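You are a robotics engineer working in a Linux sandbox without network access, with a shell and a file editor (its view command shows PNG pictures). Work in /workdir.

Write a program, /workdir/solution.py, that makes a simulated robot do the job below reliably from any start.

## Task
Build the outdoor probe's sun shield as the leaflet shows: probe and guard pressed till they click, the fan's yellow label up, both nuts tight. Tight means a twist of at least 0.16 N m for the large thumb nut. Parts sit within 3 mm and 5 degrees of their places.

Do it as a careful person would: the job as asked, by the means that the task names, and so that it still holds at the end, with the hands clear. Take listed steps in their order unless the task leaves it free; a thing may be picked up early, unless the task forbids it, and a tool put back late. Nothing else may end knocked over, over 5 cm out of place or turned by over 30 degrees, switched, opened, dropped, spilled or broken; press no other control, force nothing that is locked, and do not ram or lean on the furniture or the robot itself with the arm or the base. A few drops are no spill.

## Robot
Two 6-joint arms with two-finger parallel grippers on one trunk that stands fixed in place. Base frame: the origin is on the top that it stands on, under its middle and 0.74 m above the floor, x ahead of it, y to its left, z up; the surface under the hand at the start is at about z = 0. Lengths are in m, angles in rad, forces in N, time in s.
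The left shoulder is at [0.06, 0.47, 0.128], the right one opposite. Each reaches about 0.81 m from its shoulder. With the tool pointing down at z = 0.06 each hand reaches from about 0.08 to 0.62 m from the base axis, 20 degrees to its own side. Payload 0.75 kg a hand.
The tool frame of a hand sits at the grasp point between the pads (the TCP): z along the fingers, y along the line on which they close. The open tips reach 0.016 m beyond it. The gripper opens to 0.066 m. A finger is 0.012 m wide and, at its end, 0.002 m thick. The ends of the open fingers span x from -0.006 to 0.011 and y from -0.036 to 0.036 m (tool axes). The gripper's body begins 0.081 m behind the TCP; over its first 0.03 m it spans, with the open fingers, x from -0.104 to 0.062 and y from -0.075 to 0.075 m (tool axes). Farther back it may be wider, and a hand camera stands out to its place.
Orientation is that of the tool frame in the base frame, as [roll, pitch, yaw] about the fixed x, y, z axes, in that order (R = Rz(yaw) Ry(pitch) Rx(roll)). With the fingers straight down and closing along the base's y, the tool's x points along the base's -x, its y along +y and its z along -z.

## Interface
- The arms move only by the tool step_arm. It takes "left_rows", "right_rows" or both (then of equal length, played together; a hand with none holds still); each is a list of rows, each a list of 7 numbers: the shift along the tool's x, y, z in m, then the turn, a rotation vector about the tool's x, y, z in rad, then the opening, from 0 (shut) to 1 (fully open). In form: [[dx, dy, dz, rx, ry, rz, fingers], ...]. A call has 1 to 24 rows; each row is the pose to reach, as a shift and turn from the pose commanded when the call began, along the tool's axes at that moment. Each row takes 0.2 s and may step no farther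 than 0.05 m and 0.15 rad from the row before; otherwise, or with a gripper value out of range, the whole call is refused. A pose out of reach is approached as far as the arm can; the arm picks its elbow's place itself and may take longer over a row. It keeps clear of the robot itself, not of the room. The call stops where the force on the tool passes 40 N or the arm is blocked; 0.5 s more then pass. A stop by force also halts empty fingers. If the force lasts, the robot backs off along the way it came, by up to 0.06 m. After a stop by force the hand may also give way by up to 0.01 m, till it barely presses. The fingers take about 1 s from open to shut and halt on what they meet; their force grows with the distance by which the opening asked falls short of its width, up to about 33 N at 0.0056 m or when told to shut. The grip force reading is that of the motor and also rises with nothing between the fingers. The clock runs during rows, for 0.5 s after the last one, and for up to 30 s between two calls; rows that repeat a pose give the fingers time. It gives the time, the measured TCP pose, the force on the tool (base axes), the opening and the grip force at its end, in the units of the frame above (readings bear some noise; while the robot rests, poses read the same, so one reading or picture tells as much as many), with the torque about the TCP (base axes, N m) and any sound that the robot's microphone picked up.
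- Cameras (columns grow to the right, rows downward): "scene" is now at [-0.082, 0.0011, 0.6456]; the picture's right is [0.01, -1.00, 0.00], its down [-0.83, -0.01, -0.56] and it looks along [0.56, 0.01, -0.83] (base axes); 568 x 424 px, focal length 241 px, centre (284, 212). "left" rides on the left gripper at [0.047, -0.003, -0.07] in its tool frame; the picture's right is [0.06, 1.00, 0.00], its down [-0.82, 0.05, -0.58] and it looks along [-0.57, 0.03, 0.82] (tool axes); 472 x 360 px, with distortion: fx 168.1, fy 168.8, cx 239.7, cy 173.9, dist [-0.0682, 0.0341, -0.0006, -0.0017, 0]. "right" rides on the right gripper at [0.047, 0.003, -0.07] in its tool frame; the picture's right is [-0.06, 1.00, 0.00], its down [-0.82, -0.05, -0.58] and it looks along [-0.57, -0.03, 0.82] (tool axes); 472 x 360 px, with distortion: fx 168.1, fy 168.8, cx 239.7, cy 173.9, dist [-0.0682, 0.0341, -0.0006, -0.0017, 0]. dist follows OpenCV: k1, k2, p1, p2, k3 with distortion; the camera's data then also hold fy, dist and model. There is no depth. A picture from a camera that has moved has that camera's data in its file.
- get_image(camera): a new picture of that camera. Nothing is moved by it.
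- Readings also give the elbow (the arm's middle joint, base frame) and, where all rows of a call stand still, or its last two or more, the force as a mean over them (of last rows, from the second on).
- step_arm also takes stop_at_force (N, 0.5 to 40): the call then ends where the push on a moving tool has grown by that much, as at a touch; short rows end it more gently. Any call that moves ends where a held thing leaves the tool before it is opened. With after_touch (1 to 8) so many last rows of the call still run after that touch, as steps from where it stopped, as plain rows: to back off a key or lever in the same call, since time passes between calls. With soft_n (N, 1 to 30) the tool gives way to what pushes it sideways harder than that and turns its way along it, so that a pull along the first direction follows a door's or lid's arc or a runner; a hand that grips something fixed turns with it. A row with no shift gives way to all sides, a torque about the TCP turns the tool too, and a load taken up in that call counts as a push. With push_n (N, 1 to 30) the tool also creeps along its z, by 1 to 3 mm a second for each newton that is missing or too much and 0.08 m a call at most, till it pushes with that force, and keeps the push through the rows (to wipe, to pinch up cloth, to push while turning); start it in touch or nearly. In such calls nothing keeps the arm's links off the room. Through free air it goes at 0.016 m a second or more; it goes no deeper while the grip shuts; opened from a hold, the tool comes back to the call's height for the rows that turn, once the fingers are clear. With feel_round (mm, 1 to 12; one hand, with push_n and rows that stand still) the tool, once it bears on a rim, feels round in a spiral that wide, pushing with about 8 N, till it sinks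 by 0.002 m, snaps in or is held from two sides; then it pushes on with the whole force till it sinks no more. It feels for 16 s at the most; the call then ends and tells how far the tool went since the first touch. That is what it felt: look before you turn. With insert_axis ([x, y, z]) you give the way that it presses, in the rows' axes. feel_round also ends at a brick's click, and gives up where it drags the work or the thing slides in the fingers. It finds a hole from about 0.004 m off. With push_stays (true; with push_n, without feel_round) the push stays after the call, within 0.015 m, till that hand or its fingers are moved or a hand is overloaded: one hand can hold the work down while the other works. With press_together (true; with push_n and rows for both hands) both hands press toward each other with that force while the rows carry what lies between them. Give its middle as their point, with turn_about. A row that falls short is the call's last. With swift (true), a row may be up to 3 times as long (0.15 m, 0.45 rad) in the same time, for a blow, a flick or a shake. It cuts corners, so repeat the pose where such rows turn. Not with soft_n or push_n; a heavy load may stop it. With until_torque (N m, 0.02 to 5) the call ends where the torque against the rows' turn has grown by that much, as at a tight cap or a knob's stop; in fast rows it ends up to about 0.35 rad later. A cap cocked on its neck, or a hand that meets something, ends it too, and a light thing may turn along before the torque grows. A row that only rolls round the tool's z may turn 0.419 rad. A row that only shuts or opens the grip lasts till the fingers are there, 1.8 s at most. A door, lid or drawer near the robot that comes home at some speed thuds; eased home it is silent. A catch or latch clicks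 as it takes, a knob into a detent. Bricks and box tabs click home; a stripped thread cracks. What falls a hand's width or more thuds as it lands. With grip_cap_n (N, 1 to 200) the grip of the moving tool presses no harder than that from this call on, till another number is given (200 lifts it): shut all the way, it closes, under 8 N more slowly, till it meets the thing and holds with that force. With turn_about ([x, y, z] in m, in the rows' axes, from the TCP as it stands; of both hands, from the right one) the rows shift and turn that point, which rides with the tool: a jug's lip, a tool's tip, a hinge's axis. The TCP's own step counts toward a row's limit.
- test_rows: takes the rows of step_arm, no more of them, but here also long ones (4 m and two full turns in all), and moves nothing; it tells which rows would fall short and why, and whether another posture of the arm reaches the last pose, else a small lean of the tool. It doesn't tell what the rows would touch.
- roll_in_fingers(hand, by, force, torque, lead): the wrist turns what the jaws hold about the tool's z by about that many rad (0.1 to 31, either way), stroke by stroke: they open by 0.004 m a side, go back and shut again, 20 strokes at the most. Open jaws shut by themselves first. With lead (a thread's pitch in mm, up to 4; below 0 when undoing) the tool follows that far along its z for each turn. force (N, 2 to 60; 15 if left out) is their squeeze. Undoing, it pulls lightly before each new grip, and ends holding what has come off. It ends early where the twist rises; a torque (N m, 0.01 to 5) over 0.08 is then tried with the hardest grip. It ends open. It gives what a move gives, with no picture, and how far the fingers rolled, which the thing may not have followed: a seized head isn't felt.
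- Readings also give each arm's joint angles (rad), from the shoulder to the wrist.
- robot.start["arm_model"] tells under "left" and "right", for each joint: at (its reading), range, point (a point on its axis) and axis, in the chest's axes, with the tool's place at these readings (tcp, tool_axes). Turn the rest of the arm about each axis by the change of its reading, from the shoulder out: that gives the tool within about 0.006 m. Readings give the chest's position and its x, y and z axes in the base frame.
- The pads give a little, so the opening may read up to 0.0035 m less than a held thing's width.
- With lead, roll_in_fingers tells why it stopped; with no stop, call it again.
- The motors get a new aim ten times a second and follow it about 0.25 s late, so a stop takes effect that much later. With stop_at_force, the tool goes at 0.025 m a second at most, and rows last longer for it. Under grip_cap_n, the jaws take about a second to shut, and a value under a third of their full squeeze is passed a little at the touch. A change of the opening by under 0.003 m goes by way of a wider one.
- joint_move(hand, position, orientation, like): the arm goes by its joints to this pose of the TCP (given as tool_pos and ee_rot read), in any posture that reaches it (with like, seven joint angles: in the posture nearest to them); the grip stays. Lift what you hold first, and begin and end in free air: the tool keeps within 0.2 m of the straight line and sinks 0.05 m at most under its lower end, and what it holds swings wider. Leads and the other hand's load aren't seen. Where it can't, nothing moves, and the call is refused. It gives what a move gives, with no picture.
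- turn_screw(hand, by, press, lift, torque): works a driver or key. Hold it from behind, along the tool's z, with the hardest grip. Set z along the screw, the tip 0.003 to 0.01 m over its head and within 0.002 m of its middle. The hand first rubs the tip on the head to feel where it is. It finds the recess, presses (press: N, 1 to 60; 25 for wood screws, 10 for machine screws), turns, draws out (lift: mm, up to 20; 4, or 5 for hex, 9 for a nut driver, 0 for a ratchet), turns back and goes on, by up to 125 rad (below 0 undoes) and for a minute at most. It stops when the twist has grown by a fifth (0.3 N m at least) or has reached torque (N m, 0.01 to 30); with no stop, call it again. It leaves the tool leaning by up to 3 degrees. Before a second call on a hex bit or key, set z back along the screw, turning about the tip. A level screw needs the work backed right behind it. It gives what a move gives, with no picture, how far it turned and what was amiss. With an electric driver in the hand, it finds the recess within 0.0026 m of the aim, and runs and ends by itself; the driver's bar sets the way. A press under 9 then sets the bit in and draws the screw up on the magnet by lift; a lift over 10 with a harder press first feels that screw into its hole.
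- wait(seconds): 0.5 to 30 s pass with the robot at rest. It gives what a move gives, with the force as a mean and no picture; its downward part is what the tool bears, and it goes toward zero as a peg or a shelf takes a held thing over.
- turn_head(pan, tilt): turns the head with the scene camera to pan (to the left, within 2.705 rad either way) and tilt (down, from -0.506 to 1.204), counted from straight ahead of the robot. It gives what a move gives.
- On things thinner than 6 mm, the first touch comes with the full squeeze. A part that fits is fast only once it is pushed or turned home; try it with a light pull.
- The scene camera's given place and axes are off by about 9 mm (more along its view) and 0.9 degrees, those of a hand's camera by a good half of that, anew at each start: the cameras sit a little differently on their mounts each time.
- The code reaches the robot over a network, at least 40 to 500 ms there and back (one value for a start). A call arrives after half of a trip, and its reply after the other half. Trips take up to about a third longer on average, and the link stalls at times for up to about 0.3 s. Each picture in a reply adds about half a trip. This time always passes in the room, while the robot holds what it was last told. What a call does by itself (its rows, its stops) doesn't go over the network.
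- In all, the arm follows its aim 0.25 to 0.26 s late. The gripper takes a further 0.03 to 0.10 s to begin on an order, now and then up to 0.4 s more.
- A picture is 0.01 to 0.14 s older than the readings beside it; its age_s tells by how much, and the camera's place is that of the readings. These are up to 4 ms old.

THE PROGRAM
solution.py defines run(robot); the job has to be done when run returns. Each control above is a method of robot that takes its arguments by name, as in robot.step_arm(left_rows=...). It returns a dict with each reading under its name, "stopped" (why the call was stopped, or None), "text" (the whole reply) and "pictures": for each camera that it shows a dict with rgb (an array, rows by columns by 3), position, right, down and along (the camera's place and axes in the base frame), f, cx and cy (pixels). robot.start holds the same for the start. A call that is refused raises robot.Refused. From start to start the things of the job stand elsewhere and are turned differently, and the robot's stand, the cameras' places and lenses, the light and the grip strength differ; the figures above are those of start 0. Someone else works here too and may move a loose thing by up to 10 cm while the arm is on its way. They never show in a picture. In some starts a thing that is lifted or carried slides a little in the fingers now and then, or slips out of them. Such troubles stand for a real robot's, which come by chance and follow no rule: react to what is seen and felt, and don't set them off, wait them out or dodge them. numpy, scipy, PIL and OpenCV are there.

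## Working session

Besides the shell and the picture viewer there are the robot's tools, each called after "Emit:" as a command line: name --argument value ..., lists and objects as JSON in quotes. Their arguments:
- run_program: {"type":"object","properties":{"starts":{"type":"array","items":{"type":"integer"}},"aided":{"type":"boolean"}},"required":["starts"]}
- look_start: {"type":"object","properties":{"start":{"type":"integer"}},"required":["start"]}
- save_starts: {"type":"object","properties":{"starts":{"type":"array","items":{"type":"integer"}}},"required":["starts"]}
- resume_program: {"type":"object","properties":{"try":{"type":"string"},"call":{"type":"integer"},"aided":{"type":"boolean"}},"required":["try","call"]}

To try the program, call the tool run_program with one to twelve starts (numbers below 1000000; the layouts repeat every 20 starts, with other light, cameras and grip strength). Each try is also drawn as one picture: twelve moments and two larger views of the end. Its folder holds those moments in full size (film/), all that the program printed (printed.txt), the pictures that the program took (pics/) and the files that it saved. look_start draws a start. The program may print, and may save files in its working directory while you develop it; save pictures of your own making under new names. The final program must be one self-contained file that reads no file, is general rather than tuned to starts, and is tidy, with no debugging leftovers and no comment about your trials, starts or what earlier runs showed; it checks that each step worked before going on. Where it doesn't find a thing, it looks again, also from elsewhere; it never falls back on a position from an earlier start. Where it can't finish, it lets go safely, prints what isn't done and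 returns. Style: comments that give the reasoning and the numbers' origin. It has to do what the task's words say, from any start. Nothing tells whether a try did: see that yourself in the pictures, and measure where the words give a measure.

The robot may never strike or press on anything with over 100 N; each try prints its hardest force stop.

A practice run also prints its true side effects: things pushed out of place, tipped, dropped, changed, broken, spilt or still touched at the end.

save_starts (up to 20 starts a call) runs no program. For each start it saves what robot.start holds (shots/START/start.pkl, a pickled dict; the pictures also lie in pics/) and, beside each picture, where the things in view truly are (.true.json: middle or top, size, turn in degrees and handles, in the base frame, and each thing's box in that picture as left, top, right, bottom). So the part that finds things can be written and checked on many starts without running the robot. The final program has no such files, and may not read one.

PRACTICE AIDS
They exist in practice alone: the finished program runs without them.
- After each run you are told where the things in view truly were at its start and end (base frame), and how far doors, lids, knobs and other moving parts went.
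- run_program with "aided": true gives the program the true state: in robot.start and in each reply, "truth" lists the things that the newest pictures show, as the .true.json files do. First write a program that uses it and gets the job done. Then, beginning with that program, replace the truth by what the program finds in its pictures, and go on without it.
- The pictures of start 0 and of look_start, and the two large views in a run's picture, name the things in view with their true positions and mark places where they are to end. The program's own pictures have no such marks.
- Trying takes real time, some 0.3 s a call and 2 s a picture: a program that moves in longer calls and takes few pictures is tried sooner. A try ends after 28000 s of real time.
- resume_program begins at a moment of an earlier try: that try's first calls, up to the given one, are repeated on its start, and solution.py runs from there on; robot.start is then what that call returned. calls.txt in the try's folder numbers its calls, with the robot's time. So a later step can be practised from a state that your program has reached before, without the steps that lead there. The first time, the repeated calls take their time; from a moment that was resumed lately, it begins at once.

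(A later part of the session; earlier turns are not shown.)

Emit:
run_program --starts '[2,3,10,11,12,13,14,15,16,17,18,19]' --aided true

```text
start 2: the program ran to its end; ended at 86 s after 48 calls; force stops 0; side effects: none; picture: runs/019_start2/film.png
truly, at the start (base frame, m): shield foot middle [0.369, 0.101, 0.073], turned -90.0 degrees; louvre ring middle [0.287, 0.422, 0.012], turned -95.0 degrees; short spacer middle [0.652, -0.189, 0.008], turned -149.0 degrees; short spacer middle [0.219, 0.131, 0.008], turned -138.0 degrees; louvre ring middle [0.261, 0.274, 0.012], turned -172.0 degrees; short spacer middle [0.134, -0.235, 0.008], turned 150.0 degrees; short spacer middle [0.436, -0.245, 0.013], turned 24.0 degrees; louvre ring middle [0.426, 0.41, 0.012], turned -95.0 degrees; short spacer middle [0.197, 0.027, 0.008], turned -54.0 degrees; short spacer middle [0.252, 0.068, 0.008], turned 150.0 degrees; fan deck middle [0.413, 0.27, 0.017], turned -95.0 degrees; small fan middle [0.108, -0.167, 0.01], turned 88.0 degrees; shield roof middle [0.432, -0.083, 0.019], turned -90.0 degrees; long spacer middle [0.326, -0.078, 0.024], turned -10.0 degrees; long spacer middle [0.293, -0.169, 0.024], turned -150.0 degrees; long probe middle [0.498, 0.134, 0.022], turned 146.0 degrees
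truly, at the end (base frame, m): shield foot middle [0.369, 0.101, 0.073], turned -90.0 degrees; louvre ring middle [0.287, 0.422, 0.012], turned -95.0 degrees; short spacer middle [0.652, -0.189, 0.008], turned -149.0 degrees; short spacer middle [0.219, 0.131, 0.008], turned -138.0 degrees; louvre ring middle [0.261, 0.274, 0.012], turned -172.0 degrees; short spacer middle [0.134, -0.235, 0.008], turned 150.0 degrees; short spacer middle [0.436, -0.245, 0.013], turned 24.0 degrees; louvre ring middle [0.426, 0.41, 0.012], turned -95.0 degrees; short spacer middle [0.197, 0.027, 0.008], turned -54.0 degrees; short spacer middle [0.252, 0.068, 0.008], turned 150.0 degrees; fan deck middle [0.413, 0.27, 0.017], turned -95.0 degrees; small fan middle [0.108, -0.167, 0.01], turned 88.0 degrees; shield roof middle [0.432, -0.083, 0.019], turned -90.0 degrees; long spacer middle [0.326, -0.078, 0.024], turned -10.0 degrees; long spacer middle [0.293, -0.169, 0.024], turned -150.0 degrees; long probe middle [0.498, 0.134, 0.022], turned 146.0 degrees
real 63 s cpu 2 s

start 3: the program ran to its end; ended at 75 s after 48 calls; force stops 0; side effects: none; picture: runs/019_start3/film.png
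truly, at the start (base frame, m): shield foot middle [0.393, 0.071, 0.073], turned 172.0 degrees; louvre ring middle [0.284, 0.391, 0.012], turned -92.0 degrees; short spacer middle [0.156, 0.033, 0.008], turned -50.0 degrees; short spacer middle [0.232, -0.032, 0.008], turned -51.0 degrees; louvre ring middle [0.28, 0.251, 0.012], turned -92.0 degrees; short spacer middle [0.316, -0.353, 0.008], turned -110.0 degrees; short spacer middle [0.437, -0.244, 0.013], turned 164.0 degrees; louvre ring middle [0.423, 0.387, 0.012], turned -92.0 degrees; short spacer middle [0.193, -0.14, 0.008], turned -7.0 degrees; short spacer middle [0.256, 0.08, 0.008], turned -111.0 degrees; fan deck middle [0.419, 0.247, 0.017], turned -92.0 degrees; small fan middle [0.296, -0.277, 0.015], turned 121.0 degrees; shield roof middle [0.432, -0.133, 0.019], turned -90.0 degrees; long spacer middle [0.616, -0.315, 0.019], turned -77.0 degrees; long spacer middle [0.215, -0.336, 0.019], turned -78.0 degrees; long probe middle [0.129, 0.096, 0.022], turned -37.0 degrees
truly, at the end (base frame, m): shield foot middle [0.393, 0.071, 0.073], turned 172.0 degrees; louvre ring middle [0.284, 0.391, 0.012], turned -92.0 degrees; short spacer middle [0.156, 0.033, 0.008], turned -50.0 degrees; short spacer middle [0.232, -0.032, 0.008], turned -51.0 degrees; louvre ring middle [0.28, 0.251, 0.012], turned -92.0 degrees; short spacer middle [0.316, -0.353, 0.008], turned -110.0 degrees; short spacer middle [0.437, -0.244, 0.013], turned 164.0 degrees; louvre ring middle [0.423, 0.387, 0.012], turned -92.0 degrees; short spacer middle [0.193, -0.14, 0.008], turned -7.0 degrees; short spacer middle [0.256, 0.08, 0.008], turned -111.0 degrees; fan deck middle [0.419, 0.247, 0.017], turned -92.0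 degrees; small fan middle [0.296, -0.277, 0.015], turned 121.0 degrees; shield roof middle [0.432, -0.133, 0.019], turned -90.0 degrees; long spacer middle [0.616, -0.315, 0.019], turned -77.0 degrees; long spacer middle [0.215, -0.336, 0.019], turned -78.0 degrees; long probe middle [0.129, 0.096, 0.022], turned -37.0 degrees
real 59 s cpu 2 s

start 10: the program ran to its end; ended at 79 s after 48 calls; force stops 0; side effects: none; picture: runs/019_start10/film.png
truly, at the start (base frame, m): shield foot middle [0.404, 0.121, 0.073], turned -88.0 degrees; louvre ring middle [0.293, 0.444, 0.012], turned -88.0 degrees; short spacer middle [0.254, -0.045, 0.013], turned 30.0 degrees; short spacer middle [0.318, -0.307, 0.008], turned 59.0 degrees; louvre ring middle [0.297, 0.304, 0.012], turned -88.0 degrees; short spacer middle [0.392, -0.282, 0.013], turned -150.0 degrees; short spacer middle [0.555, -0.24, 0.008], turned -67.0 degrees; louvre ring middle [0.433, 0.448, 0.012], turned -88.0 degrees; short spacer middle [0.106, -0.223, 0.008], turned 174.0 degrees; fan deck middle [0.436, 0.308, 0.017], turned -88.0 degrees; small fan middle [0.362, -0.213, 0.015], turned 118.0 degrees; shield roof middle [0.432, -0.083, 0.019], turned -90.0 degrees; long spacer middle [0.511, 0.004, 0.019], turned -19.0 degrees; long spacer middle [0.454, -0.206, 0.024], turned 61.0 degrees; long probe middle [0.27, 0.198, 0.022], turned -156.0 degrees; sintered probe guard middle [0.287, -0.256, 0.018], turned 1.0 degrees
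truly, at the end (base frame, m): shield foot middle [0.404, 0.121, 0.073], turned -88.0 degrees; louvre ring middle [0.293, 0.444, 0.012], turned -88.0 degrees; short spacer middle [0.254, -0.045, 0.013], turned 30.0 degrees; louvre ring middle [0.297, 0.304, 0.012], turned -88.0 degrees; short spacer middle [0.392, -0.282, 0.013], turned -150.0 degrees; louvre ring middle [0.433, 0.448, 0.012], turned -88.0 degrees; short spacer middle [0.167, -0.121, 0.008], turned 124.0 degrees; short spacer middle [0.106, -0.223, 0.008], turned 174.0 degrees; fan deck middle [0.436, 0.308, 0.017], turned -88.0 degrees; small fan middle [0.362, -0.213, 0.015], turned 118.0 degrees; shield roof middle [0.432, -0.083, 0.019], turned -90.0 degrees; long spacer middle [0.511, 0.004, 0.019], turned -19.0 degrees; long spacer middle [0.454, -0.206, 0.024], turned 61.0 degrees; long probe middle [0.27, 0.198, 0.022], turned -156.0 degrees; sintered probe guard middle [0.287, -0.256, 0.018], turned 1.0 degrees; large thumb nut middle [0.282, -0.209, 0.012], turned -150.0 degrees
real 60 s cpu 2 s

start 11: the program ran to its end; ended at 78 s after 48 calls; force stops 0; side effects: none; picture: runs/019_start11/film.png
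truly, at the start (base frame, m): shield foot middle [0.312, 0.114, 0.073], turned -145.0 degrees; louvre ring middle [0.291, 0.448, 0.012], turned -89.0 degrees; short spacer middle [0.141, 0.153, 0.008], turned -64.0 degrees; short spacer middle [0.083, -0.091, 0.008], turned 159.0 degrees; louvre ring middle [0.294, 0.308, 0.012], turned -89.0 degrees; short spacer middle [0.265, -0.131, 0.013], turned -53.0 degrees; short spacer middle [0.552, -0.221, 0.008], turned -169.0 degrees; louvre ring middle [0.431, 0.451, 0.012], turned -89.0 degrees; short spacer middle [0.199, 0.118, 0.008], turned 101.0 degrees; short spacer middle [0.143, -0.107, 0.008], turned 26.0 degrees; fan deck middle [0.434, 0.311, 0.017], turned -89.0 degrees; small fan middle [0.139, -0.023, 0.01], turned 16.0 degrees; shield roof middle [0.432, -0.083, 0.019], turned -90.0 degrees; long spacer middle [0.507, 0.156, 0.019], turned 73.0 degrees; long spacer middle [0.336, -0.209, 0.024], turned -71.0 degrees; long probe middle [0.497, 0.023, 0.022], turned 125.0 degrees
truly, at the end (base frame, m): shield foot middle [0.312, 0.114, 0.073], turned -145.0 degrees; louvre ring middle [0.291, 0.448, 0.012], turned -89.0 degrees; short spacer middle [0.141, 0.153, 0.008], turned -64.0 degrees; short spacer middle [0.083, -0.091, 0.008], turned 159.0 degrees; louvre ring middle [0.294, 0.308, 0.012], turned -89.0 degrees; short spacer middle [0.265, -0.131, 0.013], turned -53.0 degrees; short spacer middle [0.552, -0.221, 0.008], turned -169.0 degrees; louvre ring middle [0.431, 0.451, 0.012], turned -89.0 degrees; short spacer middle [0.199, 0.118, 0.008], turned 101.0 degrees; short spacer middle [0.143, -0.107, 0.008], turned 26.0 degrees; fan deck middle [0.434, 0.311, 0.017], turned -89.0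 degrees; small fan middle [0.139, -0.023, 0.01], turned 16.0 degrees; shield roof middle [0.432, -0.083, 0.019], turned -90.0 degrees; long spacer middle [0.507, 0.156, 0.019], turned 73.0 degrees; long spacer middle [0.336, -0.209, 0.024], turned -71.0 degrees; long probe middle [0.497, 0.023, 0.022], turned 125.0 degrees
real 61 s cpu 2 s

start 12: the program ran to its end; ended at 82 s after 48 calls; force stops 0; side effects: none; picture: runs/019_start12/film.png
truly, at the start (base frame, m): shield foot middle [0.381, 0.134, 0.073], turned -91.0 degrees; louvre ring middle [0.274, 0.455, 0.012], turned -93.0 degrees; short spacer middle [0.363, -0.202, 0.013], turned 33.0 degrees; short spacer middle [0.279, 0.065, 0.008], turned 121.0 degrees; louvre ring middle [0.267, 0.315, 0.012], turned -93.0 degrees; short spacer middle [0.622, -0.154, 0.008], turned 87.0 degrees; short spacer middle [0.14, -0.289, 0.008], turned 52.0 degrees; louvre ring middle [0.414, 0.448, 0.012], turned -93.0 degrees; short spacer middle [0.215, -0.002, 0.008], turned -119.0 degrees; fan deck middle [0.407, 0.308, 0.017], turned -93.0 degrees; small fan middle [0.407, -0.248, 0.015], turned -43.0 degrees; shield roof middle [0.444, -0.098, 0.019], turned -102.0 degrees; long spacer middle [0.435, 0.006, 0.019], turned -79.0 degrees; long spacer middle [0.537, -0.142, 0.019], turned 114.0 degrees; sintered probe guard middle [0.285, -0.03, 0.018], turned -16.0 degrees; large thumb nut middle [0.214, -0.118, 0.009], turned 3.0 degrees
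truly, at the end (base frame, m): shield foot middle [0.381, 0.134, 0.073], turned -91.0 degrees; louvre ring middle [0.274, 0.455, 0.012], turned -93.0 degrees; short spacer middle [0.363, -0.202, 0.013], turned 33.0 degrees; short spacer middle [0.279, 0.065, 0.008], turned 121.0 degrees; louvre ring middle [0.267, 0.315, 0.012], turned -93.0 degrees; short spacer middle [0.14, -0.289, 0.008], turned 52.0 degrees; louvre ring middle [0.414, 0.448, 0.012], turned -93.0 degrees; short spacer middle [0.215, -0.002, 0.008], turned -119.0 degrees; short spacer middle [0.132, 0.103, 0.008], turned -26.0 degrees; fan deck middle [0.407, 0.308, 0.017], turned -93.0 degrees; small fan middle [0.407, -0.248, 0.015], turned -43.0 degrees; shield roof middle [0.444, -0.098, 0.019], turned -102.0 degrees; long spacer middle [0.435, 0.006, 0.019], turned -79.0 degrees; long spacer middle [0.537, -0.142, 0.019], turned 114.0 degrees; sintered probe guard middle [0.285, -0.03, 0.018], turned -16.0 degrees; large thumb nut middle [0.214, -0.118, 0.009], turned 3.0 degrees
real 65 s cpu 2 s

start 13: the program ran to its end; ended at 87 s after 48 calls; force stops 0; side effects: none; picture: runs/019_start13/film.png
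truly, at the start (base frame, m): shield foot middle [0.357, 0.061, 0.073], turned 158.0 degrees; louvre ring middle [0.304, 0.39, 0.012], turned -92.0 degrees; short spacer middle [0.095, -0.324, 0.008], turned 4.0 degrees; short spacer middle [0.243, -0.228, 0.013], turned 122.0 degrees; louvre ring middle [0.3, 0.25, 0.012], turned -92.0 degrees; short spacer middle [0.327, -0.351, 0.008], turned 2.0 degrees; louvre ring middle [0.444, 0.386, 0.012], turned -92.0 degrees; short spacer middle [0.426, -0.328, 0.013], turned -150.0 degrees; short spacer middle [0.197, -0.137, 0.008], turned -151.0 degrees; fan deck middle [0.44, 0.246, 0.017], turned -92.0 degrees; small fan middle [0.264, -0.281, 0.015], turned -155.0 degrees; shield roof middle [0.429, -0.148, 0.019], turned 127.0 degrees; long spacer middle [0.481, -0.014, 0.019], turned 83.0 degrees; long spacer middle [0.389, -0.352, 0.019], turned -73.0 degrees; long probe middle [0.23, 0.076, 0.022], turned 149.0 degrees; sintered probe guard middle [0.291, -0.213, 0.018], turned -59.0 degrees
truly, at the end (base frame, m): shield foot middle [0.357, 0.061, 0.073], turned 158.0 degrees; louvre ring middle [0.304, 0.39, 0.012], turned -92.0 degrees; short spacer middle [0.095, -0.324, 0.008], turned 4.0 degrees; short spacer middle [0.243, -0.228, 0.013], turned 122.0 degrees; louvre ring middle [0.3, 0.25, 0.012], turned -92.0 degrees; short spacer middle [0.12, -0.063, 0.008], turned 164.0 degrees; short spacer middle [0.327, -0.351, 0.008], turned 2.0 degrees; louvre ring middle [0.444, 0.386, 0.012], turned -92.0 degrees; short spacer middle [0.197, -0.137, 0.008], turned -151.0 degrees; fan deck middle [0.44, 0.246, 0.017], turned -92.0 degrees; small fan middle [0.264, -0.281, 0.015], turned -155.0 degrees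; shield roof middle [0.429, -0.148, 0.019], turned 127.0 degrees; long spacer middle [0.481, -0.014, 0.019], turned 83.0 degrees; long spacer middle [0.389, -0.352, 0.019], turned -73.0 degrees; long probe middle [0.23, 0.076, 0.022], turned 149.0 degrees; sintered probe guard middle [0.291, -0.213, 0.018], turned -59.0 degrees
real 64 s cpu 2 s

start 14: the program ran to its end; ended at 80 s after 48 calls; force stops 0; side effects: none; picture: runs/019_start14/film.png
truly, at the start (base frame, m): shield foot middle [0.367, 0.107, 0.073], turned -90.0 degrees; louvre ring middle [0.289, 0.445, 0.012], turned -90.0 degrees; short spacer middle [0.234, 0.135, 0.008], turned 172.0 degrees; short spacer middle [0.341, 0.004, 0.008], turned 137.0 degrees; louvre ring middle [0.289, 0.305, 0.012], turned -90.0 degrees; short spacer middle [0.32, -0.069, 0.013], turned -141.0 degrees; short spacer middle [0.297, -0.131, 0.013], turned 24.0 degrees; louvre ring middle [0.429, 0.446, 0.012], turned -90.0 degrees; short spacer middle [0.276, -0.026, 0.013], turned -131.0 degrees; short spacer middle [0.181, -0.005, 0.008], turned -168.0 degrees; fan deck middle [0.429, 0.306, 0.017], turned -90.0 degrees; small fan middle [0.154, -0.289, 0.01], turned -62.0 degrees; shield roof middle [0.433, -0.101, 0.019], turned -143.0 degrees; long spacer middle [0.508, 0.127, 0.019], turned 116.0 degrees; long spacer middle [0.396, -0.216, 0.024], turned -24.0 degrees; long probe middle [0.264, -0.111, 0.027], turned -107.0 degrees
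truly, at the end (base frame, m): shield foot middle [0.367, 0.107, 0.073], turned -90.0 degrees; louvre ring middle [0.289, 0.445, 0.012], turned -90.0 degrees; short spacer middle [0.234, 0.135, 0.008], turned 172.0 degrees; louvre ring middle [0.289, 0.305, 0.012], turned -90.0 degrees; short spacer middle [0.297, -0.131, 0.013], turned 24.0 degrees; louvre ring middle [0.429, 0.446, 0.012], turned -90.0 degrees; short spacer middle [0.276, -0.026, 0.013], turned -131.0 degrees; short spacer middle [0.181, -0.005, 0.008], turned -168.0 degrees; fan deck middle [0.429, 0.306, 0.017], turned -90.0 degrees; small fan middle [0.154, -0.289, 0.01], turned -62.0 degrees; shield roof middle [0.433, -0.101, 0.019], turned -143.0 degrees; long spacer middle [0.508, 0.127, 0.019], turned 116.0 degrees; long spacer middle [0.396, -0.216, 0.024], turned -24.0 degrees; long probe middle [0.264, -0.111, 0.027], turned -107.0 degrees; sintered probe guard middle [0.59, -0.148, 0.013], turned 123.0 degrees; large thumb nut middle [0.164, -0.142, 0.007], turned -1.0 degrees
real 59 s cpu 2 s

start 15: the program ran to its end; ended at 80 s after 48 calls; force stops 0; side effects: none; picture: runs/019_start15/film.png
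truly, at the start (base frame, m): shield foot middle [0.44, 0.108, 0.073], turned -106.0 degrees; louvre ring middle [0.301, 0.464, 0.012], turned -95.0 degrees; short spacer middle [0.365, -0.173, 0.013], turned -157.0 degrees; short spacer middle [0.306, -0.305, 0.008], turned -36.0 degrees; louvre ring middle [0.289, 0.325, 0.012], turned -95.0 degrees; short spacer middle [0.252, 0.025, 0.008], turned -108.0 degrees; short spacer middle [0.295, -0.076, 0.013], turned 120.0 degrees; louvre ring middle [0.441, 0.452, 0.012], turned -95.0 degrees; short spacer middle [0.112, -0.245, 0.008], turned 142.0 degrees; short spacer middle [0.568, -0.205, 0.008], turned 27.0 degrees; fan deck middle [0.428, 0.312, 0.017], turned -95.0 degrees; small fan middle [0.306, -0.22, 0.015], turned -10.0 degrees; shield roof middle [0.432, -0.083, 0.019], turned -90.0 degrees; long spacer middle [0.234, -0.211, 0.024], turned 11.0 degrees; long spacer middle [0.176, -0.142, 0.019], turned -39.0 degrees; long probe middle [0.117, 0.02, 0.022], turned -177.0 degrees
truly, at the end (base frame, m): shield foot middle [0.44, 0.108, 0.073], turned -106.0 degrees; louvre ring middle [0.301, 0.464, 0.012], turned -95.0 degrees; short spacer middle [0.365, -0.173, 0.013], turned -157.0 degrees; short spacer middle [0.306, -0.305, 0.008], turned -36.0 degrees; louvre ring middle [0.289, 0.325, 0.012], turned -95.0 degrees; short spacer middle [0.252, 0.025, 0.008], turned -108.0 degrees; short spacer middle [0.295, -0.076, 0.013], turned 120.0 degrees; louvre ring middle [0.441, 0.452, 0.012], turned -95.0 degrees; short spacer middle [0.112, -0.245, 0.008], turned 142.0 degrees; fan deck middle [0.428, 0.312, 0.017], turned -95.0 degrees; small fan middle [0.306, -0.22, 0.015], turned -10.0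 degrees; shield roof middle [0.432, -0.083, 0.019], turned -90.0 degrees; long spacer middle [0.234, -0.211, 0.024], turned 11.0 degrees; long spacer middle [0.176, -0.142, 0.019], turned -39.0 degrees; long probe middle [0.117, 0.02, 0.022], turned -177.0 degrees; sintered probe guard middle [0.214, 0.134, 0.013], turned -60.0 degrees
real 64 s cpu 2 s

start 16: the program ran to its end; ended at 78 s after 48 calls; force stops 0; side effects: none; picture: runs/019_start16/film.png
truly, at the start (base frame, m): shield foot middle [0.354, 0.101, 0.073], turned -105.0 degrees; louvre ring middle [0.292, 0.441, 0.012], turned -96.0 degrees; short spacer middle [0.239, 0.169, 0.008], turned -58.0 degrees; short spacer middle [0.282, -0.274, 0.013], turned 100.0 degrees; louvre ring middle [0.278, 0.302, 0.012], turned -96.0 degrees; short spacer middle [0.346, -0.243, 0.013], turned -13.0 degrees; short spacer middle [0.499, 0.076, 0.008], turned -116.0 degrees; louvre ring middle [0.431, 0.427, 0.012], turned -96.0 degrees; short spacer middle [0.284, -0.147, 0.013], turned 130.0 degrees; fan deck middle [0.417, 0.288, 0.017], turned -96.0 degrees; small fan middle [0.29, -0.045, 0.015], turned 0.0 degrees; shield roof middle [0.432, -0.083, 0.019], turned -90.0 degrees; long spacer middle [0.504, 0.005, 0.019], turned 144.0 degrees; long spacer middle [0.343, -0.307, 0.019], turned 33.0 degrees; long probe middle [0.185, 0.004, 0.022], turned 177.0 degrees; sintered probe guard middle [0.47, -0.173, 0.018], turned -78.0 degrees
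truly, at the end (base frame, m): shield foot middle [0.354, 0.101, 0.073], turned -105.0 degrees; louvre ring middle [0.292, 0.441, 0.012], turned -96.0 degrees; short spacer middle [0.239, 0.169, 0.008], turned -58.0 degrees; short spacer middle [0.282, -0.274, 0.013], turned 100.0 degrees; louvre ring middle [0.278, 0.302, 0.012], turned -96.0 degrees; short spacer middle [0.346, -0.243, 0.013], turned -13.0 degrees; short spacer middle [0.499, 0.076, 0.008], turned -116.0 degrees; louvre ring middle [0.431, 0.427, 0.012], turned -96.0 degrees; short spacer middle [0.284, -0.147, 0.013], turned 130.0 degrees; fan deck middle [0.417, 0.288, 0.017], turned -96.0 degrees; small fan middle [0.29, -0.045, 0.015], turned 0.0 degrees; shield roof middle [0.432, -0.083, 0.019], turned -90.0 degrees; long spacer middle [0.504, 0.005, 0.019], turned 144.0 degrees; long spacer middle [0.343, -0.307, 0.019], turned 33.0 degrees; long probe middle [0.185, 0.004, 0.022], turned 177.0 degrees; sintered probe guard middle [0.47, -0.173, 0.018], turned -78.0 degrees
real 61 s cpu 2 s

start 17: the program ran to its end; ended at 95 s after 48 calls; force stops 0; side effects: none; picture: runs/019_start17/film.png
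truly, at the start (base frame, m): shield foot middle [0.386, 0.083, 0.073], turned -6.0 degrees; louvre ring middle [0.301, 0.449, 0.012], turned -91.0 degrees; short spacer middle [0.172, -0.252, 0.008], turned 79.0 degrees; short spacer middle [0.17, 0.0, 0.008], turned 8.0 degrees; louvre ring middle [0.161, 0.241, 0.007], turned -10.0 degrees; short spacer middle [0.346, -0.302, 0.008], turned -27.0 degrees; short spacer middle [0.505, 0.173, 0.008], turned -151.0 degrees; louvre ring middle [0.441, 0.445, 0.012], turned -91.0 degrees; short spacer middle [0.375, -0.27, 0.013], turned 37.0 degrees; short spacer middle [0.349, -0.051, 0.013], turned 22.0 degrees; fan deck middle [0.438, 0.305, 0.017], turned -91.0 degrees; small fan middle [0.29, -0.066, 0.015], turned -158.0 degrees; shield roof middle [0.432, -0.083, 0.019], turned -90.0 degrees; long spacer middle [0.278, -0.165, 0.024], turned 76.0 degrees; long spacer middle [0.432, -0.197, 0.024], turned -89.0 degrees; long probe middle [0.126, -0.121, 0.022], turned 37.0 degrees
truly, at the end (base frame, m): shield foot middle [0.386, 0.083, 0.073], turned -6.0 degrees; louvre ring middle [0.301, 0.449, 0.012], turned -91.0 degrees; short spacer middle [0.172, -0.252, 0.008], turned 79.0 degrees; short spacer middle [0.17, 0.0, 0.008], turned 8.0 degrees; louvre ring middle [0.161, 0.241, 0.007], turned -10.0 degrees; short spacer middle [0.346, -0.302, 0.008], turned -27.0 degrees; louvre ring middle [0.441, 0.445, 0.012], turned -91.0 degrees; short spacer middle [0.375, -0.27, 0.013], turned 37.0 degrees; short spacer middle [0.349, -0.051, 0.013], turned 22.0 degrees; fan deck middle [0.438, 0.305, 0.017], turned -91.0 degrees; small fan middle [0.29, -0.066, 0.015], turned -158.0 degrees; shield roof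 middle [0.432, -0.083, 0.019], turned -90.0 degrees; long spacer middle [0.278, -0.165, 0.024], turned 76.0 degrees; long spacer middle [0.432, -0.197, 0.024], turned -89.0 degrees; long probe middle [0.126, -0.121, 0.022], turned 37.0 degrees; sintered probe guard middle [0.229, 0.042, 0.013], turned -155.0 degrees
real 72 s cpu 2 s

start 18: the program ran to its end; ended at 88 s after 48 calls; force stops 0; side effects: none; picture: runs/019_start18/film.png
truly, at the start (base frame, m): shield foot middle [0.383, 0.109, 0.073], turned 3.0 degrees; louvre ring middle [0.271, 0.449, 0.012], turned -90.0 degrees; short spacer middle [0.237, -0.192, 0.013], turned -62.0 degrees; short spacer middle [0.134, -0.236, 0.008], turned -150.0 degrees; louvre ring middle [0.272, 0.309, 0.012], turned -90.0 degrees; short spacer middle [0.189, 0.111, 0.008], turned -167.0 degrees; short spacer middle [0.315, -0.044, 0.013], turned 99.0 degrees; louvre ring middle [0.411, 0.45, 0.012], turned -90.0 degrees; short spacer middle [0.176, -0.107, 0.008], turned 16.0 degrees; short spacer middle [0.481, 0.115, 0.008], turned 119.0 degrees; fan deck middle [0.412, 0.31, 0.017], turned -90.0 degrees; small fan middle [0.424, -0.217, 0.015], turned 99.0 degrees; shield roof middle [0.432, -0.083, 0.019], turned -90.0 degrees; long spacer middle [0.579, -0.166, 0.019], turned 163.0 degrees; long spacer middle [0.648, -0.181, 0.019], turned 59.0 degrees; long probe middle [0.503, -0.21, 0.027], turned -30.0 degrees
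truly, at the end (base frame, m): shield foot middle [0.383, 0.109, 0.073], turned 3.0 degrees; louvre ring middle [0.271, 0.449, 0.012], turned -90.0 degrees; short spacer middle [0.237, -0.192, 0.013], turned -62.0 degrees; short spacer middle [0.134, -0.236, 0.008], turned -150.0 degrees; louvre ring middle [0.272, 0.309, 0.012], turned -90.0 degrees; short spacer middle [0.189, 0.111, 0.008], turned -167.0 degrees; short spacer middle [0.315, -0.044, 0.013], turned 99.0 degrees; louvre ring middle [0.411, 0.45, 0.012], turned -90.0 degrees; short spacer middle [0.176, -0.107, 0.008], turned 16.0 degrees; fan deck middle [0.412, 0.31, 0.017], turned -90.0 degrees; small fan middle [0.424, -0.217, 0.015], turned 99.0 degrees; shield roof middle [0.432, -0.083, 0.019], turned -90.0 degrees; long spacer middle [0.579, -0.166, 0.019], turned 163.0 degrees; long spacer middle [0.648, -0.181, 0.019], turned 59.0 degrees; long probe middle [0.503, -0.21, 0.027], turned -30.0 degrees; sintered probe guard middle [0.395, -0.265, 0.018], turned 70.0 degrees
real 63 s cpu 2 s

start 19: the program ran to its end; ended at 101 s after 48 calls; force stops 0; side effects: none; picture: runs/019_start19/film.png
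truly, at the start (base frame, m): shield foot middle [0.397, 0.117, 0.073], turned -96.0 degrees; louvre ring middle [0.3, 0.446, 0.012], turned -88.0 degrees; short spacer middle [0.27, -0.151, 0.013], turned 26.0 degrees; louvre ring middle [0.19, 0.184, 0.007], turned -135.0 degrees; short spacer middle [0.344, 0.016, 0.008], turned -126.0 degrees; short spacer middle [0.277, -0.083, 0.013], turned 114.0 degrees; louvre ring middle [0.44, 0.45, 0.012], turned -88.0 degrees; short spacer middle [0.331, -0.036, 0.013], turned 106.0 degrees; short spacer middle [0.405, -0.2, 0.013], turned -81.0 degrees; fan deck middle [0.368, 0.297, 0.017], turned 75.0 degrees; small fan middle [0.131, -0.009, 0.01], turned 136.0 degrees; shield roof middle [0.432, -0.083, 0.019], turned -90.0 degrees; long spacer middle [0.282, 0.049, 0.019], turned -115.0 degrees; long spacer middle [0.157, -0.282, 0.019], turned 179.0 degrees; sintered probe guard middle [0.563, -0.137, 0.013], turned 87.0 degrees; large thumb nut middle [0.33, -0.126, 0.012], turned -86.0 degrees
truly, at the end (base frame, m): shield foot middle [0.397, 0.117, 0.073], turned -96.0 degrees; louvre ring middle [0.3, 0.446, 0.012], turned -88.0 degrees; short spacer middle [0.171, -0.121, 0.008], turned -6.0 degrees; short spacer middle [0.27, -0.151, 0.013], turned 26.0 degrees; louvre ring middle [0.19, 0.184, 0.007], turned -135.0 degrees; short spacer middle [0.277, -0.083, 0.013], turned 114.0 degrees; louvre ring middle [0.44, 0.45, 0.012], turned -88.0 degrees; short spacer middle [0.405, -0.2, 0.013], turned -81.0 degrees; fan deck middle [0.368, 0.297, 0.017], turned 75.0 degrees; small fan middle [0.131, -0.009, 0.01], turned 136.0 degrees; shield roof middle [0.432, -0.083, 0.019], turned -90.0 degrees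; long spacer middle [0.282, 0.049, 0.019], turned -115.0 degrees; long spacer middle [0.157, -0.282, 0.019], turned 179.0 degrees; long probe middle [0.141, -0.125, 0.022], turned -95.0 degrees; large thumb nut middle [0.33, -0.126, 0.012], turned -86.0 degrees; large thumb nut middle [0.197, -0.011, 0.007], turned 144.0 degrees
real 71 s cpu 2 s
```

```bash
cd /workdir && ls -la src dev tools && wc -l src/*.py && ls runs | tail -40
```

```text
dev:
total 132
drwxr-xr-x  2 agent agent 4096 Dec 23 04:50 .
drwxr-xr-x 11 agent agent 4096 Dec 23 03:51 ..
-rw-r--r--  1 agent agent 1810 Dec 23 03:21 base0.py
-rw-r--r--  1 agent agent 4080 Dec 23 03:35 cal1.py
-rw-r--r--  1 agent agent 2347 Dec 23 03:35 cal2.py
-rw-r--r--  1 agent agent 3156 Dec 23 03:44 cal3.py
-rw-r--r--  1 agent agent 2160 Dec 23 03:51 cal4.py
-rw-r--r--  1 agent agent 4913 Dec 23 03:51 cals.pkl
-rw-r--r--  1 agent agent 3849 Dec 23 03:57 dims.py
-rw-r--r--  1 agent agent 2300 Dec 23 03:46 fing.py
-rw-r--r--  1 agent agent 1157 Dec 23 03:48 fr.py
-rw-r--r--  1 agent agent 1686 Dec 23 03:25 kin.py
-rw-r--r--  1 agent agent  399 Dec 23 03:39 lg.py
-rw-r--r--  1 agent agent 2302 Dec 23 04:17 lib.py
-rw-r--r--  1 agent agent 1188 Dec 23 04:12 rec.py
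-rw-r--r--  1 agent agent  597 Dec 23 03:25 t1.py
-rw-r--r--  1 agent agent  499 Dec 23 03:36 t2.py
-rw-r--r--  1 agent agent  922 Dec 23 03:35 t3.py
-rw-r--r--  1 agent agent 1035 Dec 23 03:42 t4.py
-rw-r--r--  1 agent agent  723 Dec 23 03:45 t5.py
-rw-r--r--  1 agent agent 1067 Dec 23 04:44 tr.py
-rw-r--r--  1 agent agent 1763 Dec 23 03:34 vis.py
-rw-r--r--  1 agent agent 1867 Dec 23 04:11 x_aided.py
-rw-r--r--  1 agent agent 5050 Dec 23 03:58 x_base.py
-rw-r--r--  1 agent agent  560 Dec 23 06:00 x_data.py
-rw-r--r--  1 agent agent  783 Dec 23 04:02 x_fine.py
-rw-r--r--  1 agent agent 3451 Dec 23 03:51 x_grasp.py
-rw-r--r--  1 agent agent  723 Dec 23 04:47 x_id.py
-rw-r--r--  1 agent agent 1616 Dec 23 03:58 x_ins.py
-rw-r--r--  1 agent agent 1548 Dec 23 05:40 x_nut.py
-rw-r--r--  1 agent agent 1893 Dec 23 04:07 x_util.py

src:
total 80
drwxr-xr-x  2 agent agent  4096 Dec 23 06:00 .
drwxr-xr-x 11 agent agent  4096 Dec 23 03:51 ..
-rw-r--r--  1 agent agent  3874 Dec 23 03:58 10_geometry.py
-rw-r--r--  1 agent agent 12823 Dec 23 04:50 20_vision.py
-rw-r--r--  1 agent agent  8302 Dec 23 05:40 30_shapes.py
-rw-r--r--  1 agent agent 11591 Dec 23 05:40 40_arm.py
-rw-r--r--  1 agent agent  5825 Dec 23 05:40 50_room.py
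-rw-r--r--  1 agent agent   898 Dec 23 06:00 60_finding.py
-rw-r--r--  1 agent agent  6167 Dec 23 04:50 70_handling.py
-rw-r--r--  1 agent agent  7747 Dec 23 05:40 80_building.py

tools:
total 24
drwxr-xr-x  2 agent agent 4096 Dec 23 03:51 .
drwxr-xr-x 11 agent agent 4096 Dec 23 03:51 ..
-rwxr-xr-x  1 agent agent  260 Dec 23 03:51 build.sh
-rw-r--r--  1 agent agent  905 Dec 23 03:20 mont.py
-rw-r--r--  1 agent agent  668 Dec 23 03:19 tab.py
-rw-r--r--  1 agent agent  285 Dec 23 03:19 up.py
  134 src/10_geometry.py
  258 src/20_vision.py
  178 src/30_shapes.py
  231 src/40_arm.py
  114 src/50_room.py
   16 src/60_finding.py
  130 src/70_handling.py
  141 src/80_building.py
 1202 total
007_start7
007_start8
007_start9
008_start0
008_start2
008_start3
008_start5
009_start2
009_start5
010_start2
011_start0
011_start5
011_start6
012_start0
012_start5
012_start6
013_start0
013_start5
013_start6
014_start0
014_start5
014_start6
015_start0
015_start2
015_start5
016_start5
017_start5
018_start5
019_start10
019_start11
019_start12
019_start13
019_start14
019_start15
019_start16
019_start17
019_start18
019_start19
019_start2
019_start3
```

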